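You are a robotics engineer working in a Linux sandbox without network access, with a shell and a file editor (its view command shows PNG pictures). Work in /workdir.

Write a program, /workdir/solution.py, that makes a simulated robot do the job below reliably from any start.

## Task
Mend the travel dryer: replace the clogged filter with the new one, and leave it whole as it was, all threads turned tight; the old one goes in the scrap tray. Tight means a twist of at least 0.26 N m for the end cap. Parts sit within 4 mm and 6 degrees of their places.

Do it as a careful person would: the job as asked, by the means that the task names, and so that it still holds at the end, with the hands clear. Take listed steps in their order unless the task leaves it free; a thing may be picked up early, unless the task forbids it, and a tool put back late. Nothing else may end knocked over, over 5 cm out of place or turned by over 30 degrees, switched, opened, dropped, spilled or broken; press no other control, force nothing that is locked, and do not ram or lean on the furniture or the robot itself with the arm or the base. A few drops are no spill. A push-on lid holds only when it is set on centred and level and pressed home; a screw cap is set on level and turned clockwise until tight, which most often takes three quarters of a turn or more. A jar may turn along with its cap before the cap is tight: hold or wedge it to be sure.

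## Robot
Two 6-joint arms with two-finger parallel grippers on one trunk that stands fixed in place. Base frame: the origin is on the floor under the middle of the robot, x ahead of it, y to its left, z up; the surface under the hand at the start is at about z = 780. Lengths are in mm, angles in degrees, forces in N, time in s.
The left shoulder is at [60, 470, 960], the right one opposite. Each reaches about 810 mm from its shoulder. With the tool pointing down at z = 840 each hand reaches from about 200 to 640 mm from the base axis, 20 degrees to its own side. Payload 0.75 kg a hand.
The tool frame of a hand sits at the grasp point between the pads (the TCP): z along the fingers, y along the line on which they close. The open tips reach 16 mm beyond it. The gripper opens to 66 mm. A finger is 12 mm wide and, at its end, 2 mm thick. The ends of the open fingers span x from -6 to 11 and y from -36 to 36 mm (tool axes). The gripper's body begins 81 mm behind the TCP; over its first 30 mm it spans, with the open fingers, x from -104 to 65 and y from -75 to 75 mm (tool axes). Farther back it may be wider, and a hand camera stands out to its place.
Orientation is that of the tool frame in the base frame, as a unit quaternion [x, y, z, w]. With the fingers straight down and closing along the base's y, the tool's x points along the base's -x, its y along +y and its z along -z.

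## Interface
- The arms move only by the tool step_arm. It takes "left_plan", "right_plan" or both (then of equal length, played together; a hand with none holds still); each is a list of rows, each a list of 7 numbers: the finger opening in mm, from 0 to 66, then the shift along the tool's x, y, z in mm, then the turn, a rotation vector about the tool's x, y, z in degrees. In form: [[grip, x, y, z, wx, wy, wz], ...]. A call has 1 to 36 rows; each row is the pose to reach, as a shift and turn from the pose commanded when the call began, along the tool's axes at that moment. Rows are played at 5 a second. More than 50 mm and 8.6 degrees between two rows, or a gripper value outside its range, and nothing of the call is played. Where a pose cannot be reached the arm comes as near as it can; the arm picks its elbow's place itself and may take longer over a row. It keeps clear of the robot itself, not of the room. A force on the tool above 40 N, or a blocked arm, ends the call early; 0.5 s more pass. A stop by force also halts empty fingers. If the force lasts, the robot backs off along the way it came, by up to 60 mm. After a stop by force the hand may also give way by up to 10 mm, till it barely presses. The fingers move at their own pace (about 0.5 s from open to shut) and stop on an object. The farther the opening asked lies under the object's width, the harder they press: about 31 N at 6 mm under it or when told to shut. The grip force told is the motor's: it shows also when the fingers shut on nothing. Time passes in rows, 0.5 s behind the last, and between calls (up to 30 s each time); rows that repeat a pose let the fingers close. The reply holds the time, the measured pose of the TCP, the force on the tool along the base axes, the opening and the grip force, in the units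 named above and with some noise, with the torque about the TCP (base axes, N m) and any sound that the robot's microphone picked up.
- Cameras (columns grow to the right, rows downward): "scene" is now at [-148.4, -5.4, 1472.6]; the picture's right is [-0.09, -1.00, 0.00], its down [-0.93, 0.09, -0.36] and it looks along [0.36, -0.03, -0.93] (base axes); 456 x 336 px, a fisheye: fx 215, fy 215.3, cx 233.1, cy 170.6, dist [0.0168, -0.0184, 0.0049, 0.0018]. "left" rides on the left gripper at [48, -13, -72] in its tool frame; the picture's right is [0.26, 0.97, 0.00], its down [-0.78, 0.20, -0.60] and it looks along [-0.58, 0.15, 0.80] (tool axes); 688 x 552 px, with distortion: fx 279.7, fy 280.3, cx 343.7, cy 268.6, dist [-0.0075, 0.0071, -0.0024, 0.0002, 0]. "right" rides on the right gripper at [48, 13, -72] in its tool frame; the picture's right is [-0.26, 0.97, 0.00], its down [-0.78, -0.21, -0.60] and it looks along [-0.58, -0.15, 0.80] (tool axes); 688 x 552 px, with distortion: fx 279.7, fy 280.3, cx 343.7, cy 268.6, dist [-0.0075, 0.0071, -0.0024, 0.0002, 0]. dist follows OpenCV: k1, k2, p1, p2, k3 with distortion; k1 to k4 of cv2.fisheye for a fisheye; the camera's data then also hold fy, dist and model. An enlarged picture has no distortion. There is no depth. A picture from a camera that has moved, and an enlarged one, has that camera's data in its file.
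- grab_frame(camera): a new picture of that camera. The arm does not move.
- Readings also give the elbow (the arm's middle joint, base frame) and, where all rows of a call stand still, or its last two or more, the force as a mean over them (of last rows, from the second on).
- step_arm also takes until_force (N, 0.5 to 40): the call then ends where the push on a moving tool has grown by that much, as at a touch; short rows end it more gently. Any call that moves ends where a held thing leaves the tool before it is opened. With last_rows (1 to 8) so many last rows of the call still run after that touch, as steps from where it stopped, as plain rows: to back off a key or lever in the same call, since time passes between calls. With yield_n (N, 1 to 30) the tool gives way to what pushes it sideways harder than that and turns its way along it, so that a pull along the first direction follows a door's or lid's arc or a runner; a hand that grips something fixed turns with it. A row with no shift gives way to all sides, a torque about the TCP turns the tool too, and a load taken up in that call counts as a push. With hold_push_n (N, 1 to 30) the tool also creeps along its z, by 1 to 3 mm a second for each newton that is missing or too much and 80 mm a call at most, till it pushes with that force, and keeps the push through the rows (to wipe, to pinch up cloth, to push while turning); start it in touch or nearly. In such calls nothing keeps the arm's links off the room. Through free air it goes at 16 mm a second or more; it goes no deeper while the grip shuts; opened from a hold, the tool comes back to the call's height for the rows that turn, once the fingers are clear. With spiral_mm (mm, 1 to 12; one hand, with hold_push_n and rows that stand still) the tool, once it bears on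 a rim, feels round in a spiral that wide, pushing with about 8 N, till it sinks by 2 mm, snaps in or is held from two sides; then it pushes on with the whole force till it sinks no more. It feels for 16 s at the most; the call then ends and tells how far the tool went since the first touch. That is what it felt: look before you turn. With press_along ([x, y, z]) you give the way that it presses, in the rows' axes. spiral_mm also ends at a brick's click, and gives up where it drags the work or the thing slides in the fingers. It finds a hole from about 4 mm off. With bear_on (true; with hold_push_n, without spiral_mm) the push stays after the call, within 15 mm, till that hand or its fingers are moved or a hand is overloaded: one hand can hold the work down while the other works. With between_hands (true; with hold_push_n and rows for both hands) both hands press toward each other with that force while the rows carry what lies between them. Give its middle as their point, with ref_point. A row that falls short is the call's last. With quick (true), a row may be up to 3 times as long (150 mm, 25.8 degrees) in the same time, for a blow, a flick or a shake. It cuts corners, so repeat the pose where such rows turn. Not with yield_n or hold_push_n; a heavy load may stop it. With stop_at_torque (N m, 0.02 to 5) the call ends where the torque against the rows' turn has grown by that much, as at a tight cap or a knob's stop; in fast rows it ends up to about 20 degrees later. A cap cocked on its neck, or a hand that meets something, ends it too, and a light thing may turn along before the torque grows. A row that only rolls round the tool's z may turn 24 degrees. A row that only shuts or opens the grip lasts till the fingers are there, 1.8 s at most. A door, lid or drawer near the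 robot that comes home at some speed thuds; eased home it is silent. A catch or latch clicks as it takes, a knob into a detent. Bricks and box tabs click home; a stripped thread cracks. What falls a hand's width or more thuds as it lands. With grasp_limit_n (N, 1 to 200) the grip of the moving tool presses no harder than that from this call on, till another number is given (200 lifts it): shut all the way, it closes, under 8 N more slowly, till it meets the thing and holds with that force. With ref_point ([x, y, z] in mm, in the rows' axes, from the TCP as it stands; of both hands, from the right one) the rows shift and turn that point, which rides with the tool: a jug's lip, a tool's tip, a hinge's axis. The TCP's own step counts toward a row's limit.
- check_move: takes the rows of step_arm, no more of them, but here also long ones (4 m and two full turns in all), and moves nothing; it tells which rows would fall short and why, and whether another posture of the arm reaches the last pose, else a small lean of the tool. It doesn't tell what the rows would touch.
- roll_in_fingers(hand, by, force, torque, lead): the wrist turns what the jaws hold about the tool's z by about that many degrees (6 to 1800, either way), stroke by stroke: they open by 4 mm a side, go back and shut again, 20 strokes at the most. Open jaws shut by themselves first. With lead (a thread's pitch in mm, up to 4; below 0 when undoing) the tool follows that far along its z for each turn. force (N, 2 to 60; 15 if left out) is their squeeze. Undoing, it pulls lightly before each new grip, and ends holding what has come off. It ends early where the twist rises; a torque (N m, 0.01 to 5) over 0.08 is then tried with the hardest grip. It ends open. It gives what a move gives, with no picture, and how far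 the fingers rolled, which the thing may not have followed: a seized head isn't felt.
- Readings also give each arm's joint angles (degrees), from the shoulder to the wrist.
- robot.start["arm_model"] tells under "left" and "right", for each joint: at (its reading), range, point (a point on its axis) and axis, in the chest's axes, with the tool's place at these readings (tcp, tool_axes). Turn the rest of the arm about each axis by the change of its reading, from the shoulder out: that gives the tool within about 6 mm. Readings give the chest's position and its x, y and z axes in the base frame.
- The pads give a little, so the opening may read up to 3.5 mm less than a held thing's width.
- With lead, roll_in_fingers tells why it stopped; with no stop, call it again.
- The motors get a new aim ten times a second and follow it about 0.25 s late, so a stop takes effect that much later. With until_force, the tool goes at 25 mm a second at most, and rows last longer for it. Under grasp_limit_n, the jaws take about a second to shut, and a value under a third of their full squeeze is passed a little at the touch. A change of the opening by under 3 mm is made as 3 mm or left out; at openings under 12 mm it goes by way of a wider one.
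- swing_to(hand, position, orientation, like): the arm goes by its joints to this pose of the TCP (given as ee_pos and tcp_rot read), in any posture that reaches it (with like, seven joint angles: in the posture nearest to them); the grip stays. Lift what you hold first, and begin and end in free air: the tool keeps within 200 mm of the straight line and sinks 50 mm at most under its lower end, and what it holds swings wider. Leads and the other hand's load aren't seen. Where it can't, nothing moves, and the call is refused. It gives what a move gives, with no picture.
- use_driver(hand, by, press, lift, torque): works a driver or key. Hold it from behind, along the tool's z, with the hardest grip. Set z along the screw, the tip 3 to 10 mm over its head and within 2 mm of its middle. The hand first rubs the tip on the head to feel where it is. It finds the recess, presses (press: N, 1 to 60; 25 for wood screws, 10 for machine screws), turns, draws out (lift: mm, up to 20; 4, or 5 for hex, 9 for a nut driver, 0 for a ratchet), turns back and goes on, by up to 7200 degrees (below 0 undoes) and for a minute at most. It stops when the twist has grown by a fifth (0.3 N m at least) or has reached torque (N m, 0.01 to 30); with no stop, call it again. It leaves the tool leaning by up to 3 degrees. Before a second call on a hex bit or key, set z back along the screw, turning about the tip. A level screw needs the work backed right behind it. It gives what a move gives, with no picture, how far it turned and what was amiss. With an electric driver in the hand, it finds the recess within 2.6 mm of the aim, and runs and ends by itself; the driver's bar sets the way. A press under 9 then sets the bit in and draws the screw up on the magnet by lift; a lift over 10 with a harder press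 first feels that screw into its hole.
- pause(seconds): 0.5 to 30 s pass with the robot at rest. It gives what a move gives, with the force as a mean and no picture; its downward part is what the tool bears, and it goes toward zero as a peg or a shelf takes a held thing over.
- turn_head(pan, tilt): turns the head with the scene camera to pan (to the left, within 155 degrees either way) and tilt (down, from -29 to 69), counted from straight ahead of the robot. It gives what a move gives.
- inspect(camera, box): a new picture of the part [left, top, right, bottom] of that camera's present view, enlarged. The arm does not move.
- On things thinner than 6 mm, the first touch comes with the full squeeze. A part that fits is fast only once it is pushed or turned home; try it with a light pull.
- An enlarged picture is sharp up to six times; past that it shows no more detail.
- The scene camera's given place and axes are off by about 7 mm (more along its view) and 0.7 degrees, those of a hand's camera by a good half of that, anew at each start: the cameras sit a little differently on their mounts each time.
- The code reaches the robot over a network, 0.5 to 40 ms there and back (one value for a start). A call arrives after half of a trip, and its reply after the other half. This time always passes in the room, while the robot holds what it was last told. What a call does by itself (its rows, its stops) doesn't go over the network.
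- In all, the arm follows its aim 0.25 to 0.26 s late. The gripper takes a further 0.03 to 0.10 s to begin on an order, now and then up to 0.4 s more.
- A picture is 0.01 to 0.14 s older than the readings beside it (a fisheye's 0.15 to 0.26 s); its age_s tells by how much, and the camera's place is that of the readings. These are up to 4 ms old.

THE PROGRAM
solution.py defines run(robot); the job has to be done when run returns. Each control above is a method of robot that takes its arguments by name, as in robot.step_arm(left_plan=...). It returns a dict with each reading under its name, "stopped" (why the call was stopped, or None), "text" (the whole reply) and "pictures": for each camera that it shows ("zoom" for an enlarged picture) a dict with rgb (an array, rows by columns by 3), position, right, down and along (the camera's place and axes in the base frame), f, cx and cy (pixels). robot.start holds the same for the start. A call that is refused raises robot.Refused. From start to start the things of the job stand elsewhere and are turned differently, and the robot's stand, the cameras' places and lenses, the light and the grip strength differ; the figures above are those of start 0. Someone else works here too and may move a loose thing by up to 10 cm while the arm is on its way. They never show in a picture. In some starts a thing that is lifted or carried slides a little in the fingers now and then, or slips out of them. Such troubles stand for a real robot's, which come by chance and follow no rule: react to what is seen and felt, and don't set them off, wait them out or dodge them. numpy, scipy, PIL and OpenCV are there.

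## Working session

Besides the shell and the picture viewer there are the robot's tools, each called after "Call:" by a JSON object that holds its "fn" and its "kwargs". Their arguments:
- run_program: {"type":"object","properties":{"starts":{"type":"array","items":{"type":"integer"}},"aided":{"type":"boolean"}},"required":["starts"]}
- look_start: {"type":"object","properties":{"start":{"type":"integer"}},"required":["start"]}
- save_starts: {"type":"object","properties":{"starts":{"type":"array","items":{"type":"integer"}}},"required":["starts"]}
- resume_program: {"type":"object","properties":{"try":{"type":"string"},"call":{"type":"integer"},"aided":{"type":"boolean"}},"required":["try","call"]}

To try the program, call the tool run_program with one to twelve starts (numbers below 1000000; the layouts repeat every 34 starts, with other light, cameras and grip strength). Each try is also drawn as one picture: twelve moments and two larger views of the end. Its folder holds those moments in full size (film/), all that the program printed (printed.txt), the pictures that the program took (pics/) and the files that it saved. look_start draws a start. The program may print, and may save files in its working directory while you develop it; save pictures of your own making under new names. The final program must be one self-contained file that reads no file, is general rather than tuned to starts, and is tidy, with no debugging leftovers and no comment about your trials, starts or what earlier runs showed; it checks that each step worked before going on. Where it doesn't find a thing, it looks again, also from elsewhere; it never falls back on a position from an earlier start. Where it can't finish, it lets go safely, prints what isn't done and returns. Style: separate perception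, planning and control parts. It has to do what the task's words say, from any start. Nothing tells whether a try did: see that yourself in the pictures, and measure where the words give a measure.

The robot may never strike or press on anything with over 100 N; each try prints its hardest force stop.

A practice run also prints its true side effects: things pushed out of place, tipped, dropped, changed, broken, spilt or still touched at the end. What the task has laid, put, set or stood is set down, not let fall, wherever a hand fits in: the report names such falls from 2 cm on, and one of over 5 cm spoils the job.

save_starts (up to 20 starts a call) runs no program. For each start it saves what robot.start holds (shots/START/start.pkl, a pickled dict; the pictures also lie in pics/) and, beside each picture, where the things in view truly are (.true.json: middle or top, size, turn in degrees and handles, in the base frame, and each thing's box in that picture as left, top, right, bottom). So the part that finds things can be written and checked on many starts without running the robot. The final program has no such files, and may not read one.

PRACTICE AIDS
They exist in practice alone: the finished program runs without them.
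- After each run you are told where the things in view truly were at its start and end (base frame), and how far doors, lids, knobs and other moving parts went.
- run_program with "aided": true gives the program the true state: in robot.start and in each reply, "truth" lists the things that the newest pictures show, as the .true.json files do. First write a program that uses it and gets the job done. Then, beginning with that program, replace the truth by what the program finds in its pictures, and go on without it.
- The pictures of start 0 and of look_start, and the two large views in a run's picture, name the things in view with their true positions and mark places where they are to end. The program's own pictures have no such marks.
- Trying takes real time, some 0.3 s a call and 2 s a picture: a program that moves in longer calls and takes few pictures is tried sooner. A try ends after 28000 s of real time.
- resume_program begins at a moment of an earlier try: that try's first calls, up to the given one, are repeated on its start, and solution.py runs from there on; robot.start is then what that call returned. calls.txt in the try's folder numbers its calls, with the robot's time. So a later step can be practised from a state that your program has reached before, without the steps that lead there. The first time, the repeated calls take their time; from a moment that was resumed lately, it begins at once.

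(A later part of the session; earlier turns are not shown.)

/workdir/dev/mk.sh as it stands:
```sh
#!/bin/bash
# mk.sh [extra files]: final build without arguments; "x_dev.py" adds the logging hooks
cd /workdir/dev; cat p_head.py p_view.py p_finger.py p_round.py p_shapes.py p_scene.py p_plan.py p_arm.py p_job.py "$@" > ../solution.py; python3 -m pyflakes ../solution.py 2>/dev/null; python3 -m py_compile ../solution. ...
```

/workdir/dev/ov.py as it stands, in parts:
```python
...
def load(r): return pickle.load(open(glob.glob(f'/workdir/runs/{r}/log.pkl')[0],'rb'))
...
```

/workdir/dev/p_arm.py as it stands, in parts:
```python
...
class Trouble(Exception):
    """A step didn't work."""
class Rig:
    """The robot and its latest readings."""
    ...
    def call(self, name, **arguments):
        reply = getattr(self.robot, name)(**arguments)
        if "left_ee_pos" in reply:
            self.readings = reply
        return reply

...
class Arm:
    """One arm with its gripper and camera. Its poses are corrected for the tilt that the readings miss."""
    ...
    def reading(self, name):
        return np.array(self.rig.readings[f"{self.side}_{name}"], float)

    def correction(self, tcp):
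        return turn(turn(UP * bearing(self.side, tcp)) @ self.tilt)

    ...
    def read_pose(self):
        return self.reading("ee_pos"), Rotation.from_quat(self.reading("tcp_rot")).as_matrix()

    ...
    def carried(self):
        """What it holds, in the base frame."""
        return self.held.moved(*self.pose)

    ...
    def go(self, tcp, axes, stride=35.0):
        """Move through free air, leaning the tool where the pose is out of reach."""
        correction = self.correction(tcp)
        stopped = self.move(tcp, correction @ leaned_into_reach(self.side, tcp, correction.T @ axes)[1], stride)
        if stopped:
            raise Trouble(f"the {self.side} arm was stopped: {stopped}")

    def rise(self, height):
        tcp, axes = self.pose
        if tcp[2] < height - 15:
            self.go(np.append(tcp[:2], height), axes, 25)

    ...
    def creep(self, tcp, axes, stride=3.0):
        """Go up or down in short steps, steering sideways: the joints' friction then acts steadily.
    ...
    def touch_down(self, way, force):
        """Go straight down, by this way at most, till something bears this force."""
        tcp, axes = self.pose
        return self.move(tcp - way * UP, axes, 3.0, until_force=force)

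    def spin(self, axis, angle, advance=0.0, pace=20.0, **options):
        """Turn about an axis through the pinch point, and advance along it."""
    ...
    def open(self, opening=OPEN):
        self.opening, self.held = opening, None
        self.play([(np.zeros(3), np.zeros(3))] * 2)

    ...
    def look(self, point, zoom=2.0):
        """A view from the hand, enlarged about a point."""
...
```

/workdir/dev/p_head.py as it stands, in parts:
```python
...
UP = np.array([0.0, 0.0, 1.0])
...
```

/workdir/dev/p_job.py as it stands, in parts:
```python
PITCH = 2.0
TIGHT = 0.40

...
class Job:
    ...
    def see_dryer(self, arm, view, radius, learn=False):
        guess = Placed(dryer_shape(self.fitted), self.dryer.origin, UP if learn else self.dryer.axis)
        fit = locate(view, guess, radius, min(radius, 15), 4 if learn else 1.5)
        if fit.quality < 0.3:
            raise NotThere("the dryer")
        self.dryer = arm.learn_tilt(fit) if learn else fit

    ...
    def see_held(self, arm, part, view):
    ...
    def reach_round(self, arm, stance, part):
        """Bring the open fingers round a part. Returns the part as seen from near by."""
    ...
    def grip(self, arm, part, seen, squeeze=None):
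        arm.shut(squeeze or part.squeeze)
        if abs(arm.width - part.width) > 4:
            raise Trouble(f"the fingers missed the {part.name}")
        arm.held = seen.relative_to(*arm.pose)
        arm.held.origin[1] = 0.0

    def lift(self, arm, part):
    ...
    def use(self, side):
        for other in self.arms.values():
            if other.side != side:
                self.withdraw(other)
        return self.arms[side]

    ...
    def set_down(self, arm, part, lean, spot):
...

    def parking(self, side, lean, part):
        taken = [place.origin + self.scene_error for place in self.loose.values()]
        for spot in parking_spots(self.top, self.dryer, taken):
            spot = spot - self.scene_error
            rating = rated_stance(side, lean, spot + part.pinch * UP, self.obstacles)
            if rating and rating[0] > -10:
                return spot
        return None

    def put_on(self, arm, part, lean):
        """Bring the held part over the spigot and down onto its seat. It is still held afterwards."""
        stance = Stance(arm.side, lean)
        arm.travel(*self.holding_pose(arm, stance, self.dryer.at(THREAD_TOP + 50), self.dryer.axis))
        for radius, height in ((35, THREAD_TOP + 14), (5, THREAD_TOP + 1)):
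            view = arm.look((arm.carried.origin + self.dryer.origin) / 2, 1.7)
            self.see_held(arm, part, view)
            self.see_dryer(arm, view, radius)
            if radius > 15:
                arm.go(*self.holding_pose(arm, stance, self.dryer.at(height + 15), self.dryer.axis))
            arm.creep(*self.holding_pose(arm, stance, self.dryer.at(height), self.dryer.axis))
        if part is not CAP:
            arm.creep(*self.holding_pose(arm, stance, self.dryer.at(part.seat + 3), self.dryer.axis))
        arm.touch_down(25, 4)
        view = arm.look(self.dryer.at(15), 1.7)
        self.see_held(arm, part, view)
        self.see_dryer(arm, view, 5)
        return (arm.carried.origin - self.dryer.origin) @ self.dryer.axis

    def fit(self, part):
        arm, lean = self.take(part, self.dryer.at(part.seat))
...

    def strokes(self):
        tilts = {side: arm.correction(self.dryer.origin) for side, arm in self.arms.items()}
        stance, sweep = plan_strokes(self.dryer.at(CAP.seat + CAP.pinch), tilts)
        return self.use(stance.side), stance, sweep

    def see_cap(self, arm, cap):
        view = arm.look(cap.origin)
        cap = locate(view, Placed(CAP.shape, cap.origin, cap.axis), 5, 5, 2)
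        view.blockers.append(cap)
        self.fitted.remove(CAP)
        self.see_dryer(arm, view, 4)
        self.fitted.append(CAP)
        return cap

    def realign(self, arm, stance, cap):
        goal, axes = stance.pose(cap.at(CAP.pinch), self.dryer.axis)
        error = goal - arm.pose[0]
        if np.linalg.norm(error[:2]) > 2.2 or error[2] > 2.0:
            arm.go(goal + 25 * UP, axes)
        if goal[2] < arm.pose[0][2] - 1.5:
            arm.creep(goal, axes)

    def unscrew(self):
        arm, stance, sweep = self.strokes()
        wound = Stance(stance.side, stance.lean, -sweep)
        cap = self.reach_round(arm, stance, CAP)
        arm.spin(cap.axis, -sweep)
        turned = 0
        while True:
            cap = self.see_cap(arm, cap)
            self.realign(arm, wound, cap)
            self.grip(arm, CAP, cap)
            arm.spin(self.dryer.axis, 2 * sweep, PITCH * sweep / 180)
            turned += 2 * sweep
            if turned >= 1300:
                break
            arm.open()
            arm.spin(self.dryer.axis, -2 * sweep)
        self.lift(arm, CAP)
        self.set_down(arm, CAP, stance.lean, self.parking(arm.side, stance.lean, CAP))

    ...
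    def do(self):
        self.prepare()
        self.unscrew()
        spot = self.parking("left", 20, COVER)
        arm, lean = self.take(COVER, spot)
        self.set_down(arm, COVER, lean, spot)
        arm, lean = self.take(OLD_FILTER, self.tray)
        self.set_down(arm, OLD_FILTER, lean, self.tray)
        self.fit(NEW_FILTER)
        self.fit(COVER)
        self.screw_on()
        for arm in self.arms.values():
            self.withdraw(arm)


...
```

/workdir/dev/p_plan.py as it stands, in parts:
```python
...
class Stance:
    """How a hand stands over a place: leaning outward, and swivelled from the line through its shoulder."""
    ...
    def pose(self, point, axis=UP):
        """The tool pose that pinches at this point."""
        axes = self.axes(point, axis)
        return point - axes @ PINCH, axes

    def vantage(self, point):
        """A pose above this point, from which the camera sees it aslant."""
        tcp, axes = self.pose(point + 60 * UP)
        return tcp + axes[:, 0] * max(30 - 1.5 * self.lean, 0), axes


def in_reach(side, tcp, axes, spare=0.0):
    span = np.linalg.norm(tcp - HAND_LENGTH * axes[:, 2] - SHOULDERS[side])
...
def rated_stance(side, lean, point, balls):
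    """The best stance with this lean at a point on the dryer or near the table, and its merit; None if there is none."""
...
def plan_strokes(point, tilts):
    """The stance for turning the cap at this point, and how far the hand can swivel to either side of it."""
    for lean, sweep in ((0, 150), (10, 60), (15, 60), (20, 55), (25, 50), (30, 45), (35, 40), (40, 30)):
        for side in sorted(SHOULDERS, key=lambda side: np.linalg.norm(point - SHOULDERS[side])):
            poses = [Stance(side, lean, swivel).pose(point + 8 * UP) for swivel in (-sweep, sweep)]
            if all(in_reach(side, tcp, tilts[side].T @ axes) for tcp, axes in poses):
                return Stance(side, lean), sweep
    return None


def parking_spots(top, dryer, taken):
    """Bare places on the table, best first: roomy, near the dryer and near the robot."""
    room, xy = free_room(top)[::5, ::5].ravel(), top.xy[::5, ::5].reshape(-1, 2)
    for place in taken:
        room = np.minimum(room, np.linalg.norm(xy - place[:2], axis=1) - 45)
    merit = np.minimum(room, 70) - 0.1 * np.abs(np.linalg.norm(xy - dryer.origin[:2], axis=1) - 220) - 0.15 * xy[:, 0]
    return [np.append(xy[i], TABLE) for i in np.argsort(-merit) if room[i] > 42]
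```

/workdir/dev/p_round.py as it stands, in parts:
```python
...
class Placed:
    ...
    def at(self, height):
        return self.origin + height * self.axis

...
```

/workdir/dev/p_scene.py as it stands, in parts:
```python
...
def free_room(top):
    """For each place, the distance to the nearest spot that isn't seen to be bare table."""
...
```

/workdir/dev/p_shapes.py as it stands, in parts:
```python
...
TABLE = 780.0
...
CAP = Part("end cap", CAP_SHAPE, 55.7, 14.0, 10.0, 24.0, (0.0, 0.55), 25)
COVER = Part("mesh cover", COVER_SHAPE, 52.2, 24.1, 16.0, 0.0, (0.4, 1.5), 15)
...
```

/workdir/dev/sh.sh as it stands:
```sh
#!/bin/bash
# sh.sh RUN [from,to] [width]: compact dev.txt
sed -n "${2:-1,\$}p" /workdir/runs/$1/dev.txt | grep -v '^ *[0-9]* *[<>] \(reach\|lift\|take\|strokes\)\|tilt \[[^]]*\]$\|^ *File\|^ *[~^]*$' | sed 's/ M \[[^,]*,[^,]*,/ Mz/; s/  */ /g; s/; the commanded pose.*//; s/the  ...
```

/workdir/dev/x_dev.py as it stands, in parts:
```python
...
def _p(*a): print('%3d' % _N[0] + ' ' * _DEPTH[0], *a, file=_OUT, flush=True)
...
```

```bash
cd /workdir
cd dev; cp p_job.py old_job1.py
python3 - <<'E'
s=open('p_job.py').read()
a=s.index('    def parking(self'); b=s.index('    def put_on(')
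s=s[:a]+'''    def parking(self, side, lean, part):
        taken = [place.origin + self.scene_error for place in self.loose.values()]
        options = []
        for merit, spot in parking_spots(self.top, self.dryer, taken)[:150]:
            spot = spot - self.scene_error
            rating = rated_stance(side, lean, spot + part.pinch * UP, self.obstacles)
            if rating:
                options.append((merit + 2 * rating[0], spot))
                if len(options) >= 12 and rating[0] == 0:
                    break
        return max(options, key=lambda option: option[0], default=(0, None))[1]

'''+s[b:]
a=s.index('    def strokes(self'); b=s.index('    def see_cap(')
s=s[:a]+'''    def strokes(self):
        tilts = {side: arm.correction(self.dryer.origin) for side, arm in self.arms.items()}
        for stance, sweep in plan_strokes(self.dryer.at(CAP.seat + CAP.pinch), tilts):
            if CAP in self.loose:
                if rated_stance(stance.side, stance.lean, self.loose[CAP].at(CAP.pinch), self.obstacles):
                    return self.use(stance.side), stance, sweep
            elif self.parking(stance.side, stance.lean, CAP) is not None:
                return self.use(stance.side), stance, sweep
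        raise Trouble("no hand can turn the cap")

'''+s[b:]
a=s.index('    def unscrew(self'); b=s.index('    def do(')
s=s[:a]+'''    def comes_off(self, arm):
        """Lift the cap a little. Where the dryer comes along, set it back."""
        tcp, axes = arm.pose
        arm.creep(tcp + 6 * self.dryer.axis, axes)
        standing = self.dryer
        if self.held_height(arm, CAP, 8) > CAP.seat + THREAD_LENGTH + 3:
            return True
        arm.creep(tcp + self.dryer.axis, axes)
        arm.touch_down(15, 3)
        self.dryer = standing
        return False

    def held_height(self, arm, part, radius):
        view = arm.look(self.dryer.at(15), 1.7)
        self.see_held(arm, part, view)
        self.see_dryer(arm, view, radius)
        return (arm.carried.origin - self.dryer.origin) @ self.dryer.axis

    def unscrew(self):
        arm, stance, sweep = self.strokes()
        wound = Stance(stance.side, stance.lean, -sweep)
        cap = self.reach_round(arm, stance, CAP)
        advance, lowest = PITCH * sweep / 180, None
        for _ in range(int(2200 / (2 * sweep))):
            arm.spin(self.dryer.axis, -sweep - arm.swivel)
            cap = self.see_cap(arm, cap)
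            lowest = cap.origin[2] if lowest is None else lowest
            self.realign(arm, wound, cap)
            self.grip(arm, CAP, cap, FIRM)
            arm.spin(self.dryer.axis, sweep - arm.swivel, advance)
            if cap.origin[2] + advance > lowest + THREAD_LENGTH:
                self.fitted.remove(CAP)
                free = self.comes_off(arm)
                self.fitted.append(CAP)
                if free:
                    break
            arm.open()
        else:
            raise Trouble("the cap doesn't come off")
        self.lift(arm, CAP)
        self.set_down(arm, CAP, stance.lean, self.parking(arm.side, stance.lean, CAP))

    def twist(self, arm):
        along = -arm.pose[1][:, 2]
        return float(arm.reading("moment") @ along / (along @ self.dryer.axis))

    def screw_on(self):
        arm, stance, sweep = self.strokes()
        source = self.loose[CAP].at(CAP.pinch)
        self.grip(arm, CAP, self.reach_round(arm, rated_stance(arm.side, stance.lean, source, self.obstacles)[1], CAP))
        self.lift(arm, CAP)
        self.put_on(arm, CAP, stance.lean)
        self.fitted.append(CAP)
        for _ in range(int(2200 / (2 * sweep))):
            angle = -sweep - arm.swivel
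            stopped = arm.spin(self.dryer.axis, angle, PITCH * angle / 360, 9, stop_at_torque=0.15)
            cap = arm.carried
            arm.open()
            start = Stance(stance.side, stance.lean, 10 if stopped else sweep)
            arm.spin(self.dryer.axis, start.swivel - arm.swivel)
            cap = self.see_cap(arm, cap)
            self.realign(arm, start, cap)
            self.grip(arm, CAP, cap, FIRM if stopped else None)
            if stopped and self.tighten(arm):
                break
        else:
            raise Trouble("the cap doesn't get tight")
        arm.open()
        self.see_cap(arm, cap)
        arm.rise(arm.pose[0][2] + 50)

    def tighten(self, arm):
        for _ in range(20):
            arm.spin(self.dryer.axis, -1.5)
            if self.twist(arm) > TIGHT:
                return True
        return False

'''+s[b:]
s=s.replace("TIGHT = 0.40","THREAD_LENGTH = 6.0\nTIGHT = 0.40\nFIRM = 40")
s=s.replace('''        view = arm.look(self.dryer.at(15), 1.7)
        self.see_held(arm, part, view)
        self.see_dryer(arm, view, 5)
        return (arm.carried.origin - self.dryer.origin) @ self.dryer.axis

    def fit''','''        return self.held_height(arm, part, 5)

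    def fit''')
s=s.replace('''        spot = self.parking("left", 20, COVER)
''','''        spot = next(spot for side, lean in (("left", 20), ("right", 20), ("left", 30), ("right", 30))
                    if rated_stance(side, lean, self.dryer.at(COVER.pinch), self.obstacles)
                    and (spot := self.parking(side, lean, COVER)) is not None)
''')
open('p_job.py','w').write(s)
s=open('p_plan.py').read()
s=s.replace('''                return Stance(side, lean), sweep
    return None''','''                yield Stance(side, lean), sweep''').replace("(0, 150), (10, 60)","(0, 155), (10, 60)")
s=s.replace("return [np.append(xy[i], TABLE) for i","return [(merit[i], np.append(xy[i], TABLE)) for i")
s=s.replace("room, xy = free_room(top)[::5, ::5].ravel(), top.xy[::5, ::5].reshape(-1, 2)","room, xy = free_room(top)[::8, ::8].ravel(), top.xy[::8, ::8].reshape(-1, 2)")
open('p_plan.py','w').write(s)
s=open('p_arm.py').read()
s=s.replace('''        tcp, axes = self.pose
        if tcp[2] < height - 15:
            self.go(np.append(tcp[:2], height), axes, 25)
''','''        tcp, axes = self.pose
        for _ in range(2):
            if self.pose[0][2] < height - 12:
                self.go(np.append(tcp[:2], height), axes, 25)
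''')
open('p_arm.py','w').write(s)
E
sed -i 's/\[:150\]//' p_job.py; ./mk.sh x_dev.py
```

```text
(no output)
```

Call:
{"fn": "run_program", "kwargs": {"starts": [0,1,3,4], "aided": true}}

```text
start 0: the program ran to its end; ended at 257 s after 206 calls; force stops 0; side effects: none; picture: runs/019_start0/film.png
truly, at the start (base frame, mm): dryer stand middle [355.0, -51.0, 838.0], turned -71.0 degrees; cordless travel dryer middle [362.0, -71.0, 872.0], turned -71.0 degrees; new filter middle [347.0, 134.0, 799.0], turned -103.0 degrees; mesh cover middle [341.0, -14.0, 932.0], turned -71.0 degrees; end cap middle [341.0, -14.0, 952.0], turned -71.0 degrees; scrap tray top [322.0, -291.0, 784.0], turned -104.0 degrees; filter board middle [347.0, 134.0, 784.0], turned -103.0 degrees; scrap tray middle [322.0, -291.0, 793.0], turned -104.0 degrees; dryer leaflet middle [605.0, -74.0, 913.0], turned -77.0 degrees
truly, at the end (base frame, mm): dryer stand middle [355.0, -51.0, 838.0], turned -71.0 degrees; cordless travel dryer middle [362.0, -71.0, 872.0], turned -70.0 degrees; new filter middle [342.0, -14.0, 931.0], turned -109.0 degrees; mesh cover middle [373.0, 264.0, 792.0], turned -48.0 degrees; end cap middle [261.0, -187.0, 788.0], turned -44.0 degrees; clogged filter middle [319.0, -299.0, 795.0], turned -96.0 degrees; scrap tray top [321.0, -290.0, 784.0], turned -104.0 degrees; filter board middle [347.0, 134.0, 784.0], turned -103.0 degrees; hairbrush middle [574.0, 240.0, 796.0], turned 1.0 degrees; hairbrush middle [563.0, 386.0, 796.0], turned 9.0 degrees; scrap tray middle [321.0, -290.0, 793.0], turned -104.0 degrees; hair clump middle [646.0, 242.0, 814.0]; hair clump middle [635.0, 398.0, 816.0]; tail comb middle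 [245.0, -670.0, 759.0], turned -82.0 degrees; dryer leaflet middle [605.0, -74.0, 913.0], turned -77.0 degrees
e "solution.py", line 1203, in w
    try: r = fn(self, *a, **k)
             ~~^^^^^^^^^^^^^^^
  File "solution.py", line 944, in reach_round
    seen = self.see_part(arm, part, 6)
  File "solution.py", line 919, in see_part
    raise NotThere(f"the {part.name}")
<run_path>.NotThere: the mesh cover

start 1: the program ran to its end; ended at 428 s after 349 calls; force stops 0; side effects: none; picture: runs/019_start1/film.png
truly, at the start (base frame, mm): dryer stand middle [402.0, -8.0, 838.0], turned -52.0 degrees; cordless travel dryer middle [414.0, -24.0, 872.0], turned -52.0 degrees; new filter middle [357.0, 182.0, 799.0], turned -52.0 degrees; mesh cover middle [377.0, 23.0, 932.0], turned -52.0 degrees; end cap middle [377.0, 23.0, 952.0], turned -52.0 degrees; scrap tray top [365.0, -202.0, 784.0], turned -79.0 degrees; filter board middle [357.0, 182.0, 784.0], turned -52.0 degrees; scrap tray middle [365.0, -202.0, 793.0], turned -79.0 degrees
truly, at the end (base frame, mm): dryer stand middle [401.0, -8.0, 838.0], turned -52.0 degrees; cordless travel dryer middle [414.0, -24.0, 872.0], turned -53.0 degrees; mesh cover middle [378.0, 25.0, 932.0], turned -59.0 degrees; end cap middle [377.0, 24.0, 952.0], turned 152.0 degrees; clogged filter middle [366.0, -218.0, 795.0], turned -69.0 degrees; scrap tray top [365.0, -202.0, 784.0], turned -79.0 degrees; scrap tray middle [365.0, -202.0, 793.0], turned -79.0 degrees; filter board middle [357.0, 182.0, 784.0], turned -52.0 degrees; tail comb middle [295.0, -620.0, 759.0], turned -82.0 degrees; hairbrush middle [613.0, 436.0, 796.0], turned 9.0 degrees
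truly, parts that move: sideboard top drawer slides from 0 (shut) to 400 (open) mm: 0 at the start, 0 to 0 on the way, 0 at the end; sideboard right door turns from 0 (shut) to 88 (open) degrees: 0 at the start, 0 to 0 on the way, 0 at the end; sideboard middle drawer slides from 0 (shut) to 400 (open) mm: 0 at the start, 0 to 0 on the way, 0 at the end

start 3: the program ran to its end; ended at 572 s after 432 calls; force stops 0; side effects: none; picture: runs/019_start3/film.png
truly, at the start (base frame, mm): dryer stand middle [455.0, -83.0, 838.0], turned -77.0 degrees; cordless travel dryer middle [459.0, -103.0, 872.0], turned -77.0 degrees; new filter middle [397.0, 121.0, 799.0], turned -114.0 degrees; mesh cover middle [446.0, -44.0, 932.0], turned -77.0 degrees; end cap middle [446.0, -44.0, 952.0], turned -77.0 degrees; scrap tray top [351.0, -303.0, 784.0], turned -89.0 degrees; filter board middle [397.0, 121.0, 784.0], turned -114.0 degrees; scrap tray middle [351.0, -303.0, 793.0], turned -89.0 degrees; dryer leaflet middle [701.0, -109.0, 913.0], turned -90.0 degrees
truly, at the end (base frame, mm): dryer stand middle [455.0, -83.0, 838.0], turned -77.0 degrees; cordless travel dryer middle [459.0, -104.0, 872.0], turned -77.0 degrees; mesh cover middle [446.0, -46.0, 932.0], turned -76.0 degrees; end cap middle [446.0, -45.0, 952.0], turned -21.0 degrees; clogged filter middle [351.0, -286.0, 795.0], turned -92.0 degrees; scrap tray top [351.0, -303.0, 784.0], turned -89.0 degrees; scrap tray middle [351.0, -303.0, 793.0], turned -89.0 degrees; filter board middle [397.0, 121.0, 784.0], turned -114.0 degrees; tail comb middle [295.0, -670.0, 759.0], turned -82.0 degrees; hairbrush middle [613.0, 386.0, 796.0], turned 9.0 degrees; sideboard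 top drawer middle [442.0, 353.0, 640.0], slid to 0.0 (shut 0.0, open 400.0)
truly, parts that move: sideboard top drawer slides from 0 (shut) to 400 (open) mm: 0 at the start, 0 to 0 on the way, 0 at the end; sideboard right door turns from 0 (shut) to 88 (open) degrees: 0 at the start, 0 to 0 on the way, 0 at the end

start 4: the program ran to its end; ended at 107 s after 85 calls; force stops 0; side effects: td cap is still touched; picture: runs/019_start4/film.png
truly, at the start (base frame, mm): dryer stand middle [379.0, -30.0, 838.0], turned -82.0 degrees; cordless travel dryer middle [382.0, -50.0, 872.0], turned -82.0 degrees; new filter middle [369.0, 134.0, 799.0], turned -86.0 degrees; mesh cover middle [374.0, 10.0, 932.0], turned -82.0 degrees; end cap middle [374.0, 10.0, 952.0], turned -82.0 degrees; scrap tray top [387.0, -311.0, 784.0], turned -93.0 degrees; filter board middle [369.0, 134.0, 784.0], turned -86.0 degrees; scrap tray middle [387.0, -311.0, 793.0], turned -93.0 degrees; dryer leaflet middle [674.0, -112.0, 913.0], turned -93.0 degrees
truly, at the end (base frame, mm): dryer stand middle [386.0, -28.0, 838.0], turned -69.0 degrees; cordless travel dryer middle [394.0, -48.0, 872.0], turned -69.0 degrees; new filter middle [369.0, 134.0, 799.0], turned -86.0 degrees; mesh cover middle [373.0, 9.0, 932.0], turned -68.0 degrees; end cap middle [453.0, 122.0, 1013.0], turned -71.0 degrees; scrap tray top [387.0, -311.0, 784.0], turned -93.0 degrees; filter board middle [369.0, 134.0, 784.0], turned -86.0 degrees; scrap tray middle [387.0, -311.0, 793.0], turned -93.0 degrees; hairbrush middle [624.0, 240.0, 796.0], turned 1.0 degrees; hair clump middle [696.0, 242.0, 814.0]; dryer leaflet middle [674.0, -112.0, 913.0], turned -93.0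 degrees; hairbrush middle [613.0, 386.0, 796.0], turned 9.0 degrees; hair clump middle [685.0, 398.0, 816.0]; tail comb middle [295.0, -670.0, 759.0], turned -82.0 degrees; sideboard top drawer middle [442.0, 353.0, 640.0], slid to 0.0 (shut 0.0, open 400.0)
truly, parts that move: sideboard top drawer slides from 0 (shut) to 400 (open) mm: 0 at the start, 0 to 0 on the way, 0 at the end
, 30)
    ~~~~~~~^^^^^^^^^^^^^^^^^^^^^^^^^^^^^^^^^^^^^^
  File "solution.py", line 749, in go
    raise Trouble(f"the {self.side} arm was stopped: {stopped}")
<run_path>.Trouble: the left arm was stopped: stopped in row 10 (left hand): the arm was blocked; the commanded pose is now the measured one
```

```bash
cd /workdir
dev/sh.sh 019_start4 1,200 165 | grep -v 'see_dryer'
```

```text
 0 > do
 0 > prepare
 0 > survey
 1 spin 60.2 l t2 [ 274.5 93.1 1086.4] F [0.5, -0.8, 1.0] Mz 0.01] w 65.9 0.0 sw0 
 10 < survey 
 11 calib 1.00 [ 48.2 -12.7 -73.2]
 12 calib 0.98 [ 52.8 12.1 -78.3]
 15 < prepare 
 15 > unscrew
 15 > parking left 0 end cap
 15 < parking [318.7 256.2 780. ] 
 23 creep True err [ 1. -0.3 -0.2] 0.5 l t25 [376.2 8.7 983.7] F [-5.1, 6.5, -2.8] Mz -0.02] w 65.9 0.0 sw-0
 24 #8 see_part q0.61 [374. 8.4 943.1] d [-0.1 0. 0.1] tilt [0.1 0.1] tool [ 1.3 -2.1 40.6] [0.2 0.6]
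 26 creep True err [ 1.2 1. -4.1] 1.4 l t28 [375.2 9.4 958. ] F [6.6, -9.0, 0.8] Mz -0.02] w 65.9 0.0 sw-0
 27 spin -154.9 l t30 [373.9 7.1 962.3] F [4.3, -6.8, 2.2] Mz 0.05] w 65.9 0.2 sw-154 
 28 #9 see_cap q0.64 [374.9 8.1 943. ] d [ 0.9 -0.3 -0.1] tilt [-0.5 -0.4] tool [ 0.6 -1.3 19.3] [-0.4 1.3]
 29 shut 40.0 l t32 [374.1 7.4 962.4] F [4.0, -6.8, 1.1] Mz 0.0] w 55.4 33.0 sw-154 cap[373,9,952]/-82/0 cov[373
 30 spin 309.5 1.7 l t36 [372.9 7.6 967.9] F [-5.7, 6.7, -6.4] Mz -0.04] w 55.4 33.1 sw154 
 32 spin -310.0 l t41 [372.9 7.2 965.4] F [0.0, 1.3, -0.8] Mz -0.04] w 65.9 0.2 sw-155 
 33 #10 see_cap q0.64 [374.9 8. 944.9] d [ 0. -0. 1.8] tilt [-0.6 -0.3] tool [ 1.6 -1.7 20.5] [-0.6 1.4]
 34 creep True err [-0.3 -0.4 -6.3] 1.2 l t42 [374.5 7.8 957.6] F [6.9, -7.8, 1.7] Mz 0.02] w 65.9 0.1 sw-155
 35 shut 40.0 l t44 [373.8 8.6 957.6] F [-2.0, 3.3, -0.9] Mz 0.04] w 54.4 32.9 sw-155 cap[373,10,954]/-134/0 cov[3
 36 spin 310.2 1.7 l t48 [373.9 7.5 963.1] F [-3.9, 4.1, -7.5] Mz -0.09] w 54.4 32.5 sw154 
 38 spin -309.9 l t52 [374. 8.4 962.8] F [-2.4, 3.1, -1.4] Mz -0.01] w 65.9 0.0 sw-155 
 39 #11 see_cap q0.57 [374.6 7.4 946.5] d [-0.3 -0.6 1.7] tilt [-0.6 -0.3] tool [ 1.2 0.6 16.3] [-0.6 1.1]
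 48 creep True err [ 0.1 -0.8 0.5] 0.2 l t61 [374.7 6.8 966. ] F [1.5, -3.2, 1.4] Mz 0.02] w 65.9 0.1 sw-155
 49 shut 40.0 l t62 [375.1 7.3 965.7] F [-1.8, 3.6, 1.6] Mz -0.04] w 55.8 33.1 sw-155 cap[373,9,955]/174/0 cov[373
 50 spin 310.0 1.7 l t66 [374. 6.8 967.5] F [2.8, -4.7, 5.9] Mz -0.07] w 55.8 33.0 sw154 
 52 spin -309.9 l t72 [375.1 8.3 956.5] F [5.4, -7.5, 2.0] Mz 0.0] w 65.9 0.2 sw-155 
 53 #12 see_cap q0.60 [374.8 7.5 948.1] d [0.2 0. 1.5] tilt [-0.5 -0.5] tool [0.3 0.9 8.4] [-0.7 1.2]
 60 creep True err [ 0.1 -0.3 -0.2] 0.3 l t79 [374.9 7.2 966.9] F [3.7, -5.8, 2.5] Mz 0.02] w 65.9 0.1 sw-155
 61 shut 40.0 l t80 [375.1 7.3 966.9] F [4.3, -5.9, 6.0] Mz 0.02] w 55.4 32.8 sw-155 cap[374,10,957]/124/0 cov[37
 62 spin 310.1 1.7 l t84 [366.8 0.1 969.6] F [-1.9, 1.0, -3.8] Mz -0.61] w 55.4 33.5 sw151 
 62 > comes_off left
 64 creep True err [0.7 0.9 3.9] 3.1 l t86 [367.5 1. 979.5] F [-3.7, 5.7, -2.7] Mz -0.02] w 55.4 33.0 sw154
 64 > held_height left end cap 8
 65 #13 see_held q0.62 [367.5 4.6 960. ] d [ 0. 3.4 -0.7] tilt [ 0.4 -2.5] tool [-3.5 -0.4 19.5] [2.3 0.1]
 65 < held_height 38.230779574342776 
 65 < comes_off True 
 69 ! left hand out of reach, approached as far as the arm can: row 1 (row 1: the arm is stretched; short by 5.0 mm and 0.0 degrees)
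 71 ! left hand out of reach, approached as far as the arm can: row 1 (row 1: the arm is stretched; short by 5.0 mm and 0.0 degrees)
 73 ! left hand out of reach, approached as far as the arm can: row 1 (row 1: the arm is stretched; short by 3.0 mm and 0.0 degrees)
 74 ! left hand out of reach, approached as far as the arm can: row 1 (row 1: the arm is stretched; short by 3.0 mm and 0.0 degrees)
 75 ! left hand out of reach, approached as far as the arm can: row 1 (row 1: the arm is stretched; short by 3.0 mm and 0.0 degrees)
 77 ! left hand out of reach, approached as far as the arm can: row 1 (row 1: the arm is stretched; short by 5.0 mm and 0.0 degrees)
 80 ! left hand out of reach, approached as far as the arm can: row 1 (row 1: the arm is stretched; short by 5.0 mm and 0.0 degrees)
 81 creep True err [-1.2 1.9 -0.5] 0.2 l t100 [366.3 3. 992.5] F [-0.4, 0.2, 0.2] Mz 0.0] w 55.4 33.0 sw154
 83 #14 see_held q0.59 [ 370.5 0.4 1005.2] d [-0. -0.1 -0.1] tilt [-4.6 -5.7] tool [-3.4 -0.4 19.7] [ 2.3 -0. ]
 83 > parking left 0 end cap
 83 < parking [318.7 256.2 780. ] 
 83 > set_down left end cap 0 [318.7 256.2 780. ]
 84 spin 154.2 l t104 [ 370.3 -1. 1025.2] F [3.6, -6.5, 3.1] Mz 0.03] w 55.4 32.8 sw1 
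 85 ! stops so far: 1 stopped in row 10 (left hand): the arm was blocked
 85 RAISED set_down Trouble('the left arm was stopped: stopped in row 10 (left hand): the arm was blocked
 85 RAISED unscrew Trouble('the left arm was stopped: stopped in row 10 (left hand): the arm was blocked
 85 RAISED do Trouble('the left arm was stopped: stopped in row 10 (left hand): the arm was blocked
 85 Traceback (most recent call last):
 try: _run(robot)
 Job(robot).do()
 try: r = fn(self, *a, **k)
 self.unscrew()
 try: r = fn(self, *a, **k)
 self.set_down(arm, CAP, stance.lean, self.parking(arm.side, stance.lean, CAP))
 try: r = fn(self, *a, **k)
 arm.travel(*self.holding_pose(arm, stance, spot + 40 * UP, UP))
 self.go(np.append(tcp[:2], height), axes, 30)
 raise Trouble(f"the {self.side} arm was stopped: {stopped}")
<run_path>.Trouble: the left arm was stopped: stopped in row 10 (left hand): the arm was blocked
```

View /workdir/runs/019_start4/film.png

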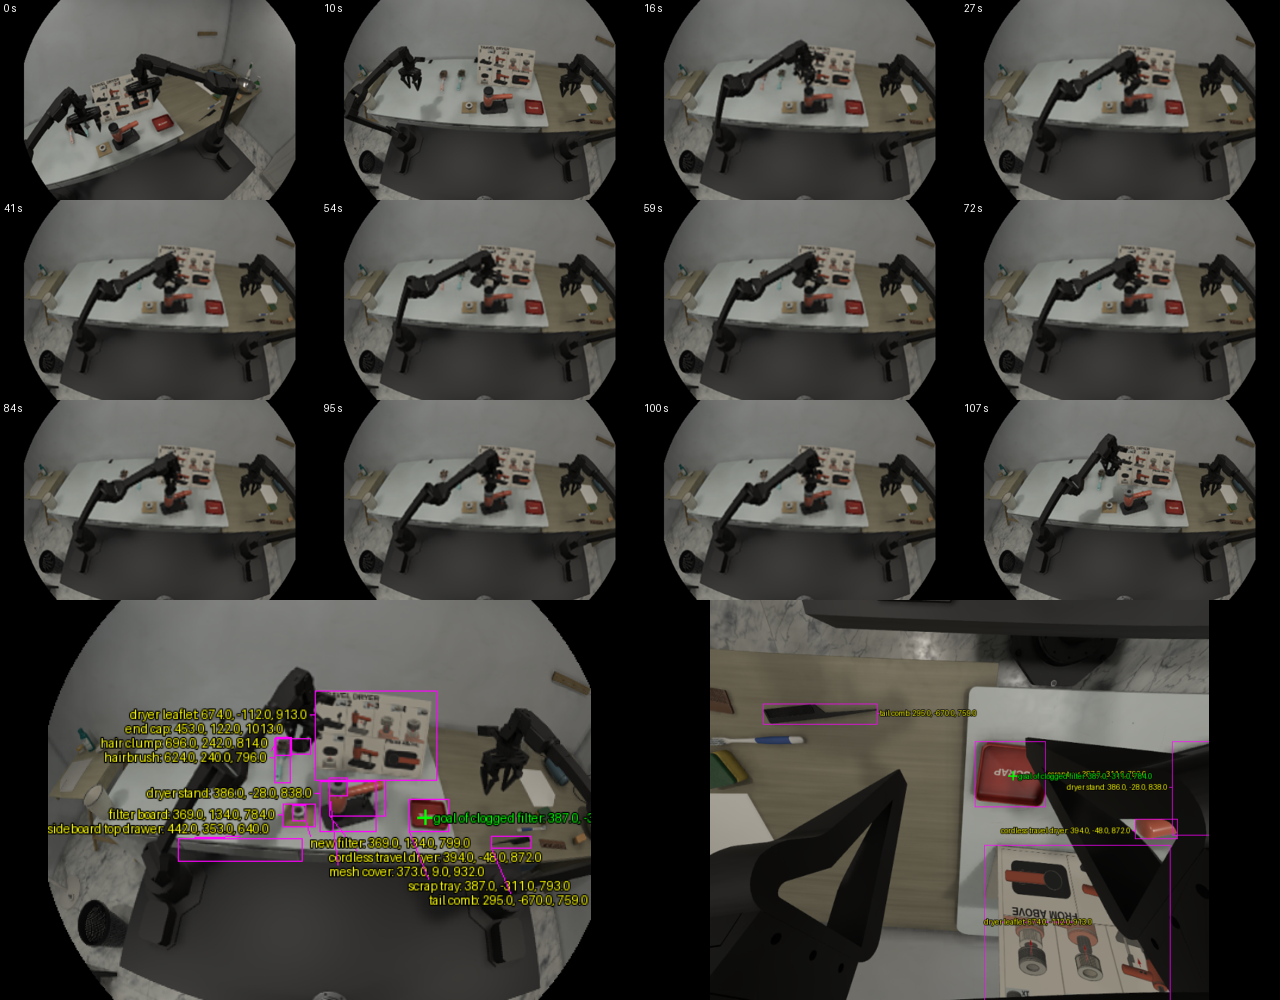

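```bash
cd /workdir; tail -5 runs/019_start4/calls.txt | cut -c1-900; python3 - <<'E'
import pickle
L=pickle.load(open('runs/019_start4/log.pkl','rb'))
for e in L[6:]:
    r=e['read']; print(e['n'], r['left_ee_pos'], [v for k,v in r.items() if k.startswith('left_joint')])
s=pickle.load(open('shots/4/start.pkl','rb'))
print([ (j['range']) for j in s['arm_model']['left']['joints']] if 'joints' in s['arm_model']['left'] else s['arm_model']['left'])
E
cd dev; cat > y4.py <<'E'
def _run(robot):
    rig = Rig(robot); a = Arm(rig, 'left'); a.opening = 0.0
    def jj(): _p(a.read_pose[0], [v for k, v in rig.readings.items() if k.startswith('left_joint')], a.swivel)
    jj()
    r = rig.call('step_arm', left_plan=[[0, 0, 0, 0, 0, 0, 0]]); jj()
E
./mk.sh x_dev.py y4.py
```

```text
81 100.0 s step_arm
82 101.1 s step_arm
83 101.2 s inspect
84 103.8 s step_arm
85 106.8 s step_arm
15 [361.3, 28.1, 1012.5] [[55.8, 38.4, 0.0, 41.2, -0.1, 98.4, 0.0]]
18 [356.3, 35.3, 1038.1] [[56.7, 38.3, 0.0, 36.4, -2.6, 104.2, 0.4]]
24 [376.2, 8.7, 983.7] [[56.5, 50.3, 0.0, 24.8, -2.6, 104.8, 0.0]]
28 [373.9, 7.1, 962.3] [[56.7, 49.9, 0.0, 29.6, -2.3, 101.5, -154.0]]
33 [372.9, 7.2, 965.4] [[56.8, 49.9, 0.0, 29.2, -2.4, 102.0, -154.8]]
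39 [374.0, 8.4, 962.8] [[56.6, 49.1, 0.0, 31.0, -2.5, 100.8, -154.3]]
53 [375.1, 8.3, 956.5] [[56.6, 48.9, 0.0, 32.7, -2.7, 99.3, -154.4]]
65 [367.5, 1.0, 979.5] [[57.7, 52.3, 0.0, 21.6, -2.8, 106.4, 154.1]]
83 [369.3, -1.3, 1025.0] [[57.7, 57.2, 0.0, 2.6, -2.9, 114.4, 153.6]]
{'at': [60.44, 16.39, 0.01, 62.99, 0.03, 101.54, 60.22], 'range': [[-175.0, 175.0], [-104.0, 70.0], [0.0, 0.0], [2.0, 178.0], [-175.0, 175.0], [-105.0, 126.0], [-175.0, 175.0]], 'point': [[60.0, 470.0, -48.0], [60.0, 470.0, 0.0], [60.0, 470.0, 0.0], [129.9, 346.7, 271.0], [226.9, 175.7, 307.8], [275.4, 90.2, 326.3], [274.5, 91.6, 221.5]], 'axis': [[0.0, 0.0, -1.0], [0.8699, 0.4933, 0.0], [0.0, 0.0, 0.0], [0.8699, 0.4933, 0.0], [-0.4849, 0.855, -0.1842], [0.8699, 0.4932, -0.0006], [0.0085, -0.0137, 0.9999]], 'slides': [False, False, False, False, False, False, False], 'tcp': [273.8, 92.9, 126.5], 'tool_axes': [[-1.0, 0.0031, 0.0077], [0.0032, 0.9999, 0.0137], [-0.0077, 0.0137, -0.9999]]}
```

Call:
{"fn": "resume_program", "kwargs": {"try": "019_start4", "call": 85, "aided": true}}

```text
start 4: the program ran to its end; ended at 108 s after 1 calls; force stops 0; side effects: td cap is still touched; picture: runs/020_start4/film.png
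truly, at the start (base frame, mm): dryer stand middle [379.0, -30.0, 838.0], turned -82.0 degrees; cordless travel dryer middle [382.0, -50.0, 872.0], turned -82.0 degrees; new filter middle [369.0, 134.0, 799.0], turned -86.0 degrees; mesh cover middle [374.0, 10.0, 932.0], turned -82.0 degrees; end cap middle [374.0, 10.0, 952.0], turned -82.0 degrees; scrap tray top [387.0, -311.0, 784.0], turned -93.0 degrees; filter board middle [369.0, 134.0, 784.0], turned -86.0 degrees; scrap tray middle [387.0, -311.0, 793.0], turned -93.0 degrees; dryer leaflet middle [674.0, -112.0, 913.0], turned -93.0 degrees
truly, at the end (base frame, mm): dryer stand middle [386.0, -28.0, 838.0], turned -69.0 degrees; cordless travel dryer middle [394.0, -48.0, 872.0], turned -69.0 degrees; new filter middle [369.0, 134.0, 799.0], turned -86.0 degrees; mesh cover middle [373.0, 9.0, 932.0], turned -68.0 degrees; end cap middle [453.0, 122.0, 1013.0], turned -71.0 degrees; scrap tray top [387.0, -311.0, 784.0], turned -93.0 degrees; filter board middle [369.0, 134.0, 784.0], turned -86.0 degrees; scrap tray middle [387.0, -311.0, 793.0], turned -93.0 degrees; hairbrush middle [624.0, 240.0, 796.0], turned 1.0 degrees; hair clump middle [696.0, 242.0, 814.0]; dryer leaflet middle [674.0, -112.0, 913.0], turned -93.0 degrees; hairbrush middle [613.0, 386.0, 796.0], turned 9.0 degrees; hair clump middle [685.0, 398.0, 816.0]; tail comb middle [295.0, -670.0, 759.0], turned -82.0 degrees; sideboard top drawer middle [442.0, 353.0, 640.0], slid to 0.0 (shut 0.0, open 400.0)
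truly, parts that move: sideboard top drawer slides from 0 (shut) to 400 (open) mm: 0 at the start, 0 to 0 on the way, 0 at the end
```

```bash
cd /workdir; cat runs/020_start4/dev.txt
```

```text
  0 [ 449.   122.1 1025.9] [[43.2, 57.3, 0.0, 2.2, -4.7, 126.6, -0.3]] 0.6601830254304843
  1 ! stops so far: 1
  1 [ 449.   122.1 1025.8] [[43.2, 57.3, 0.0, 2.2, -4.7, 126.6, -0.3]] 0.6601830254304843
```

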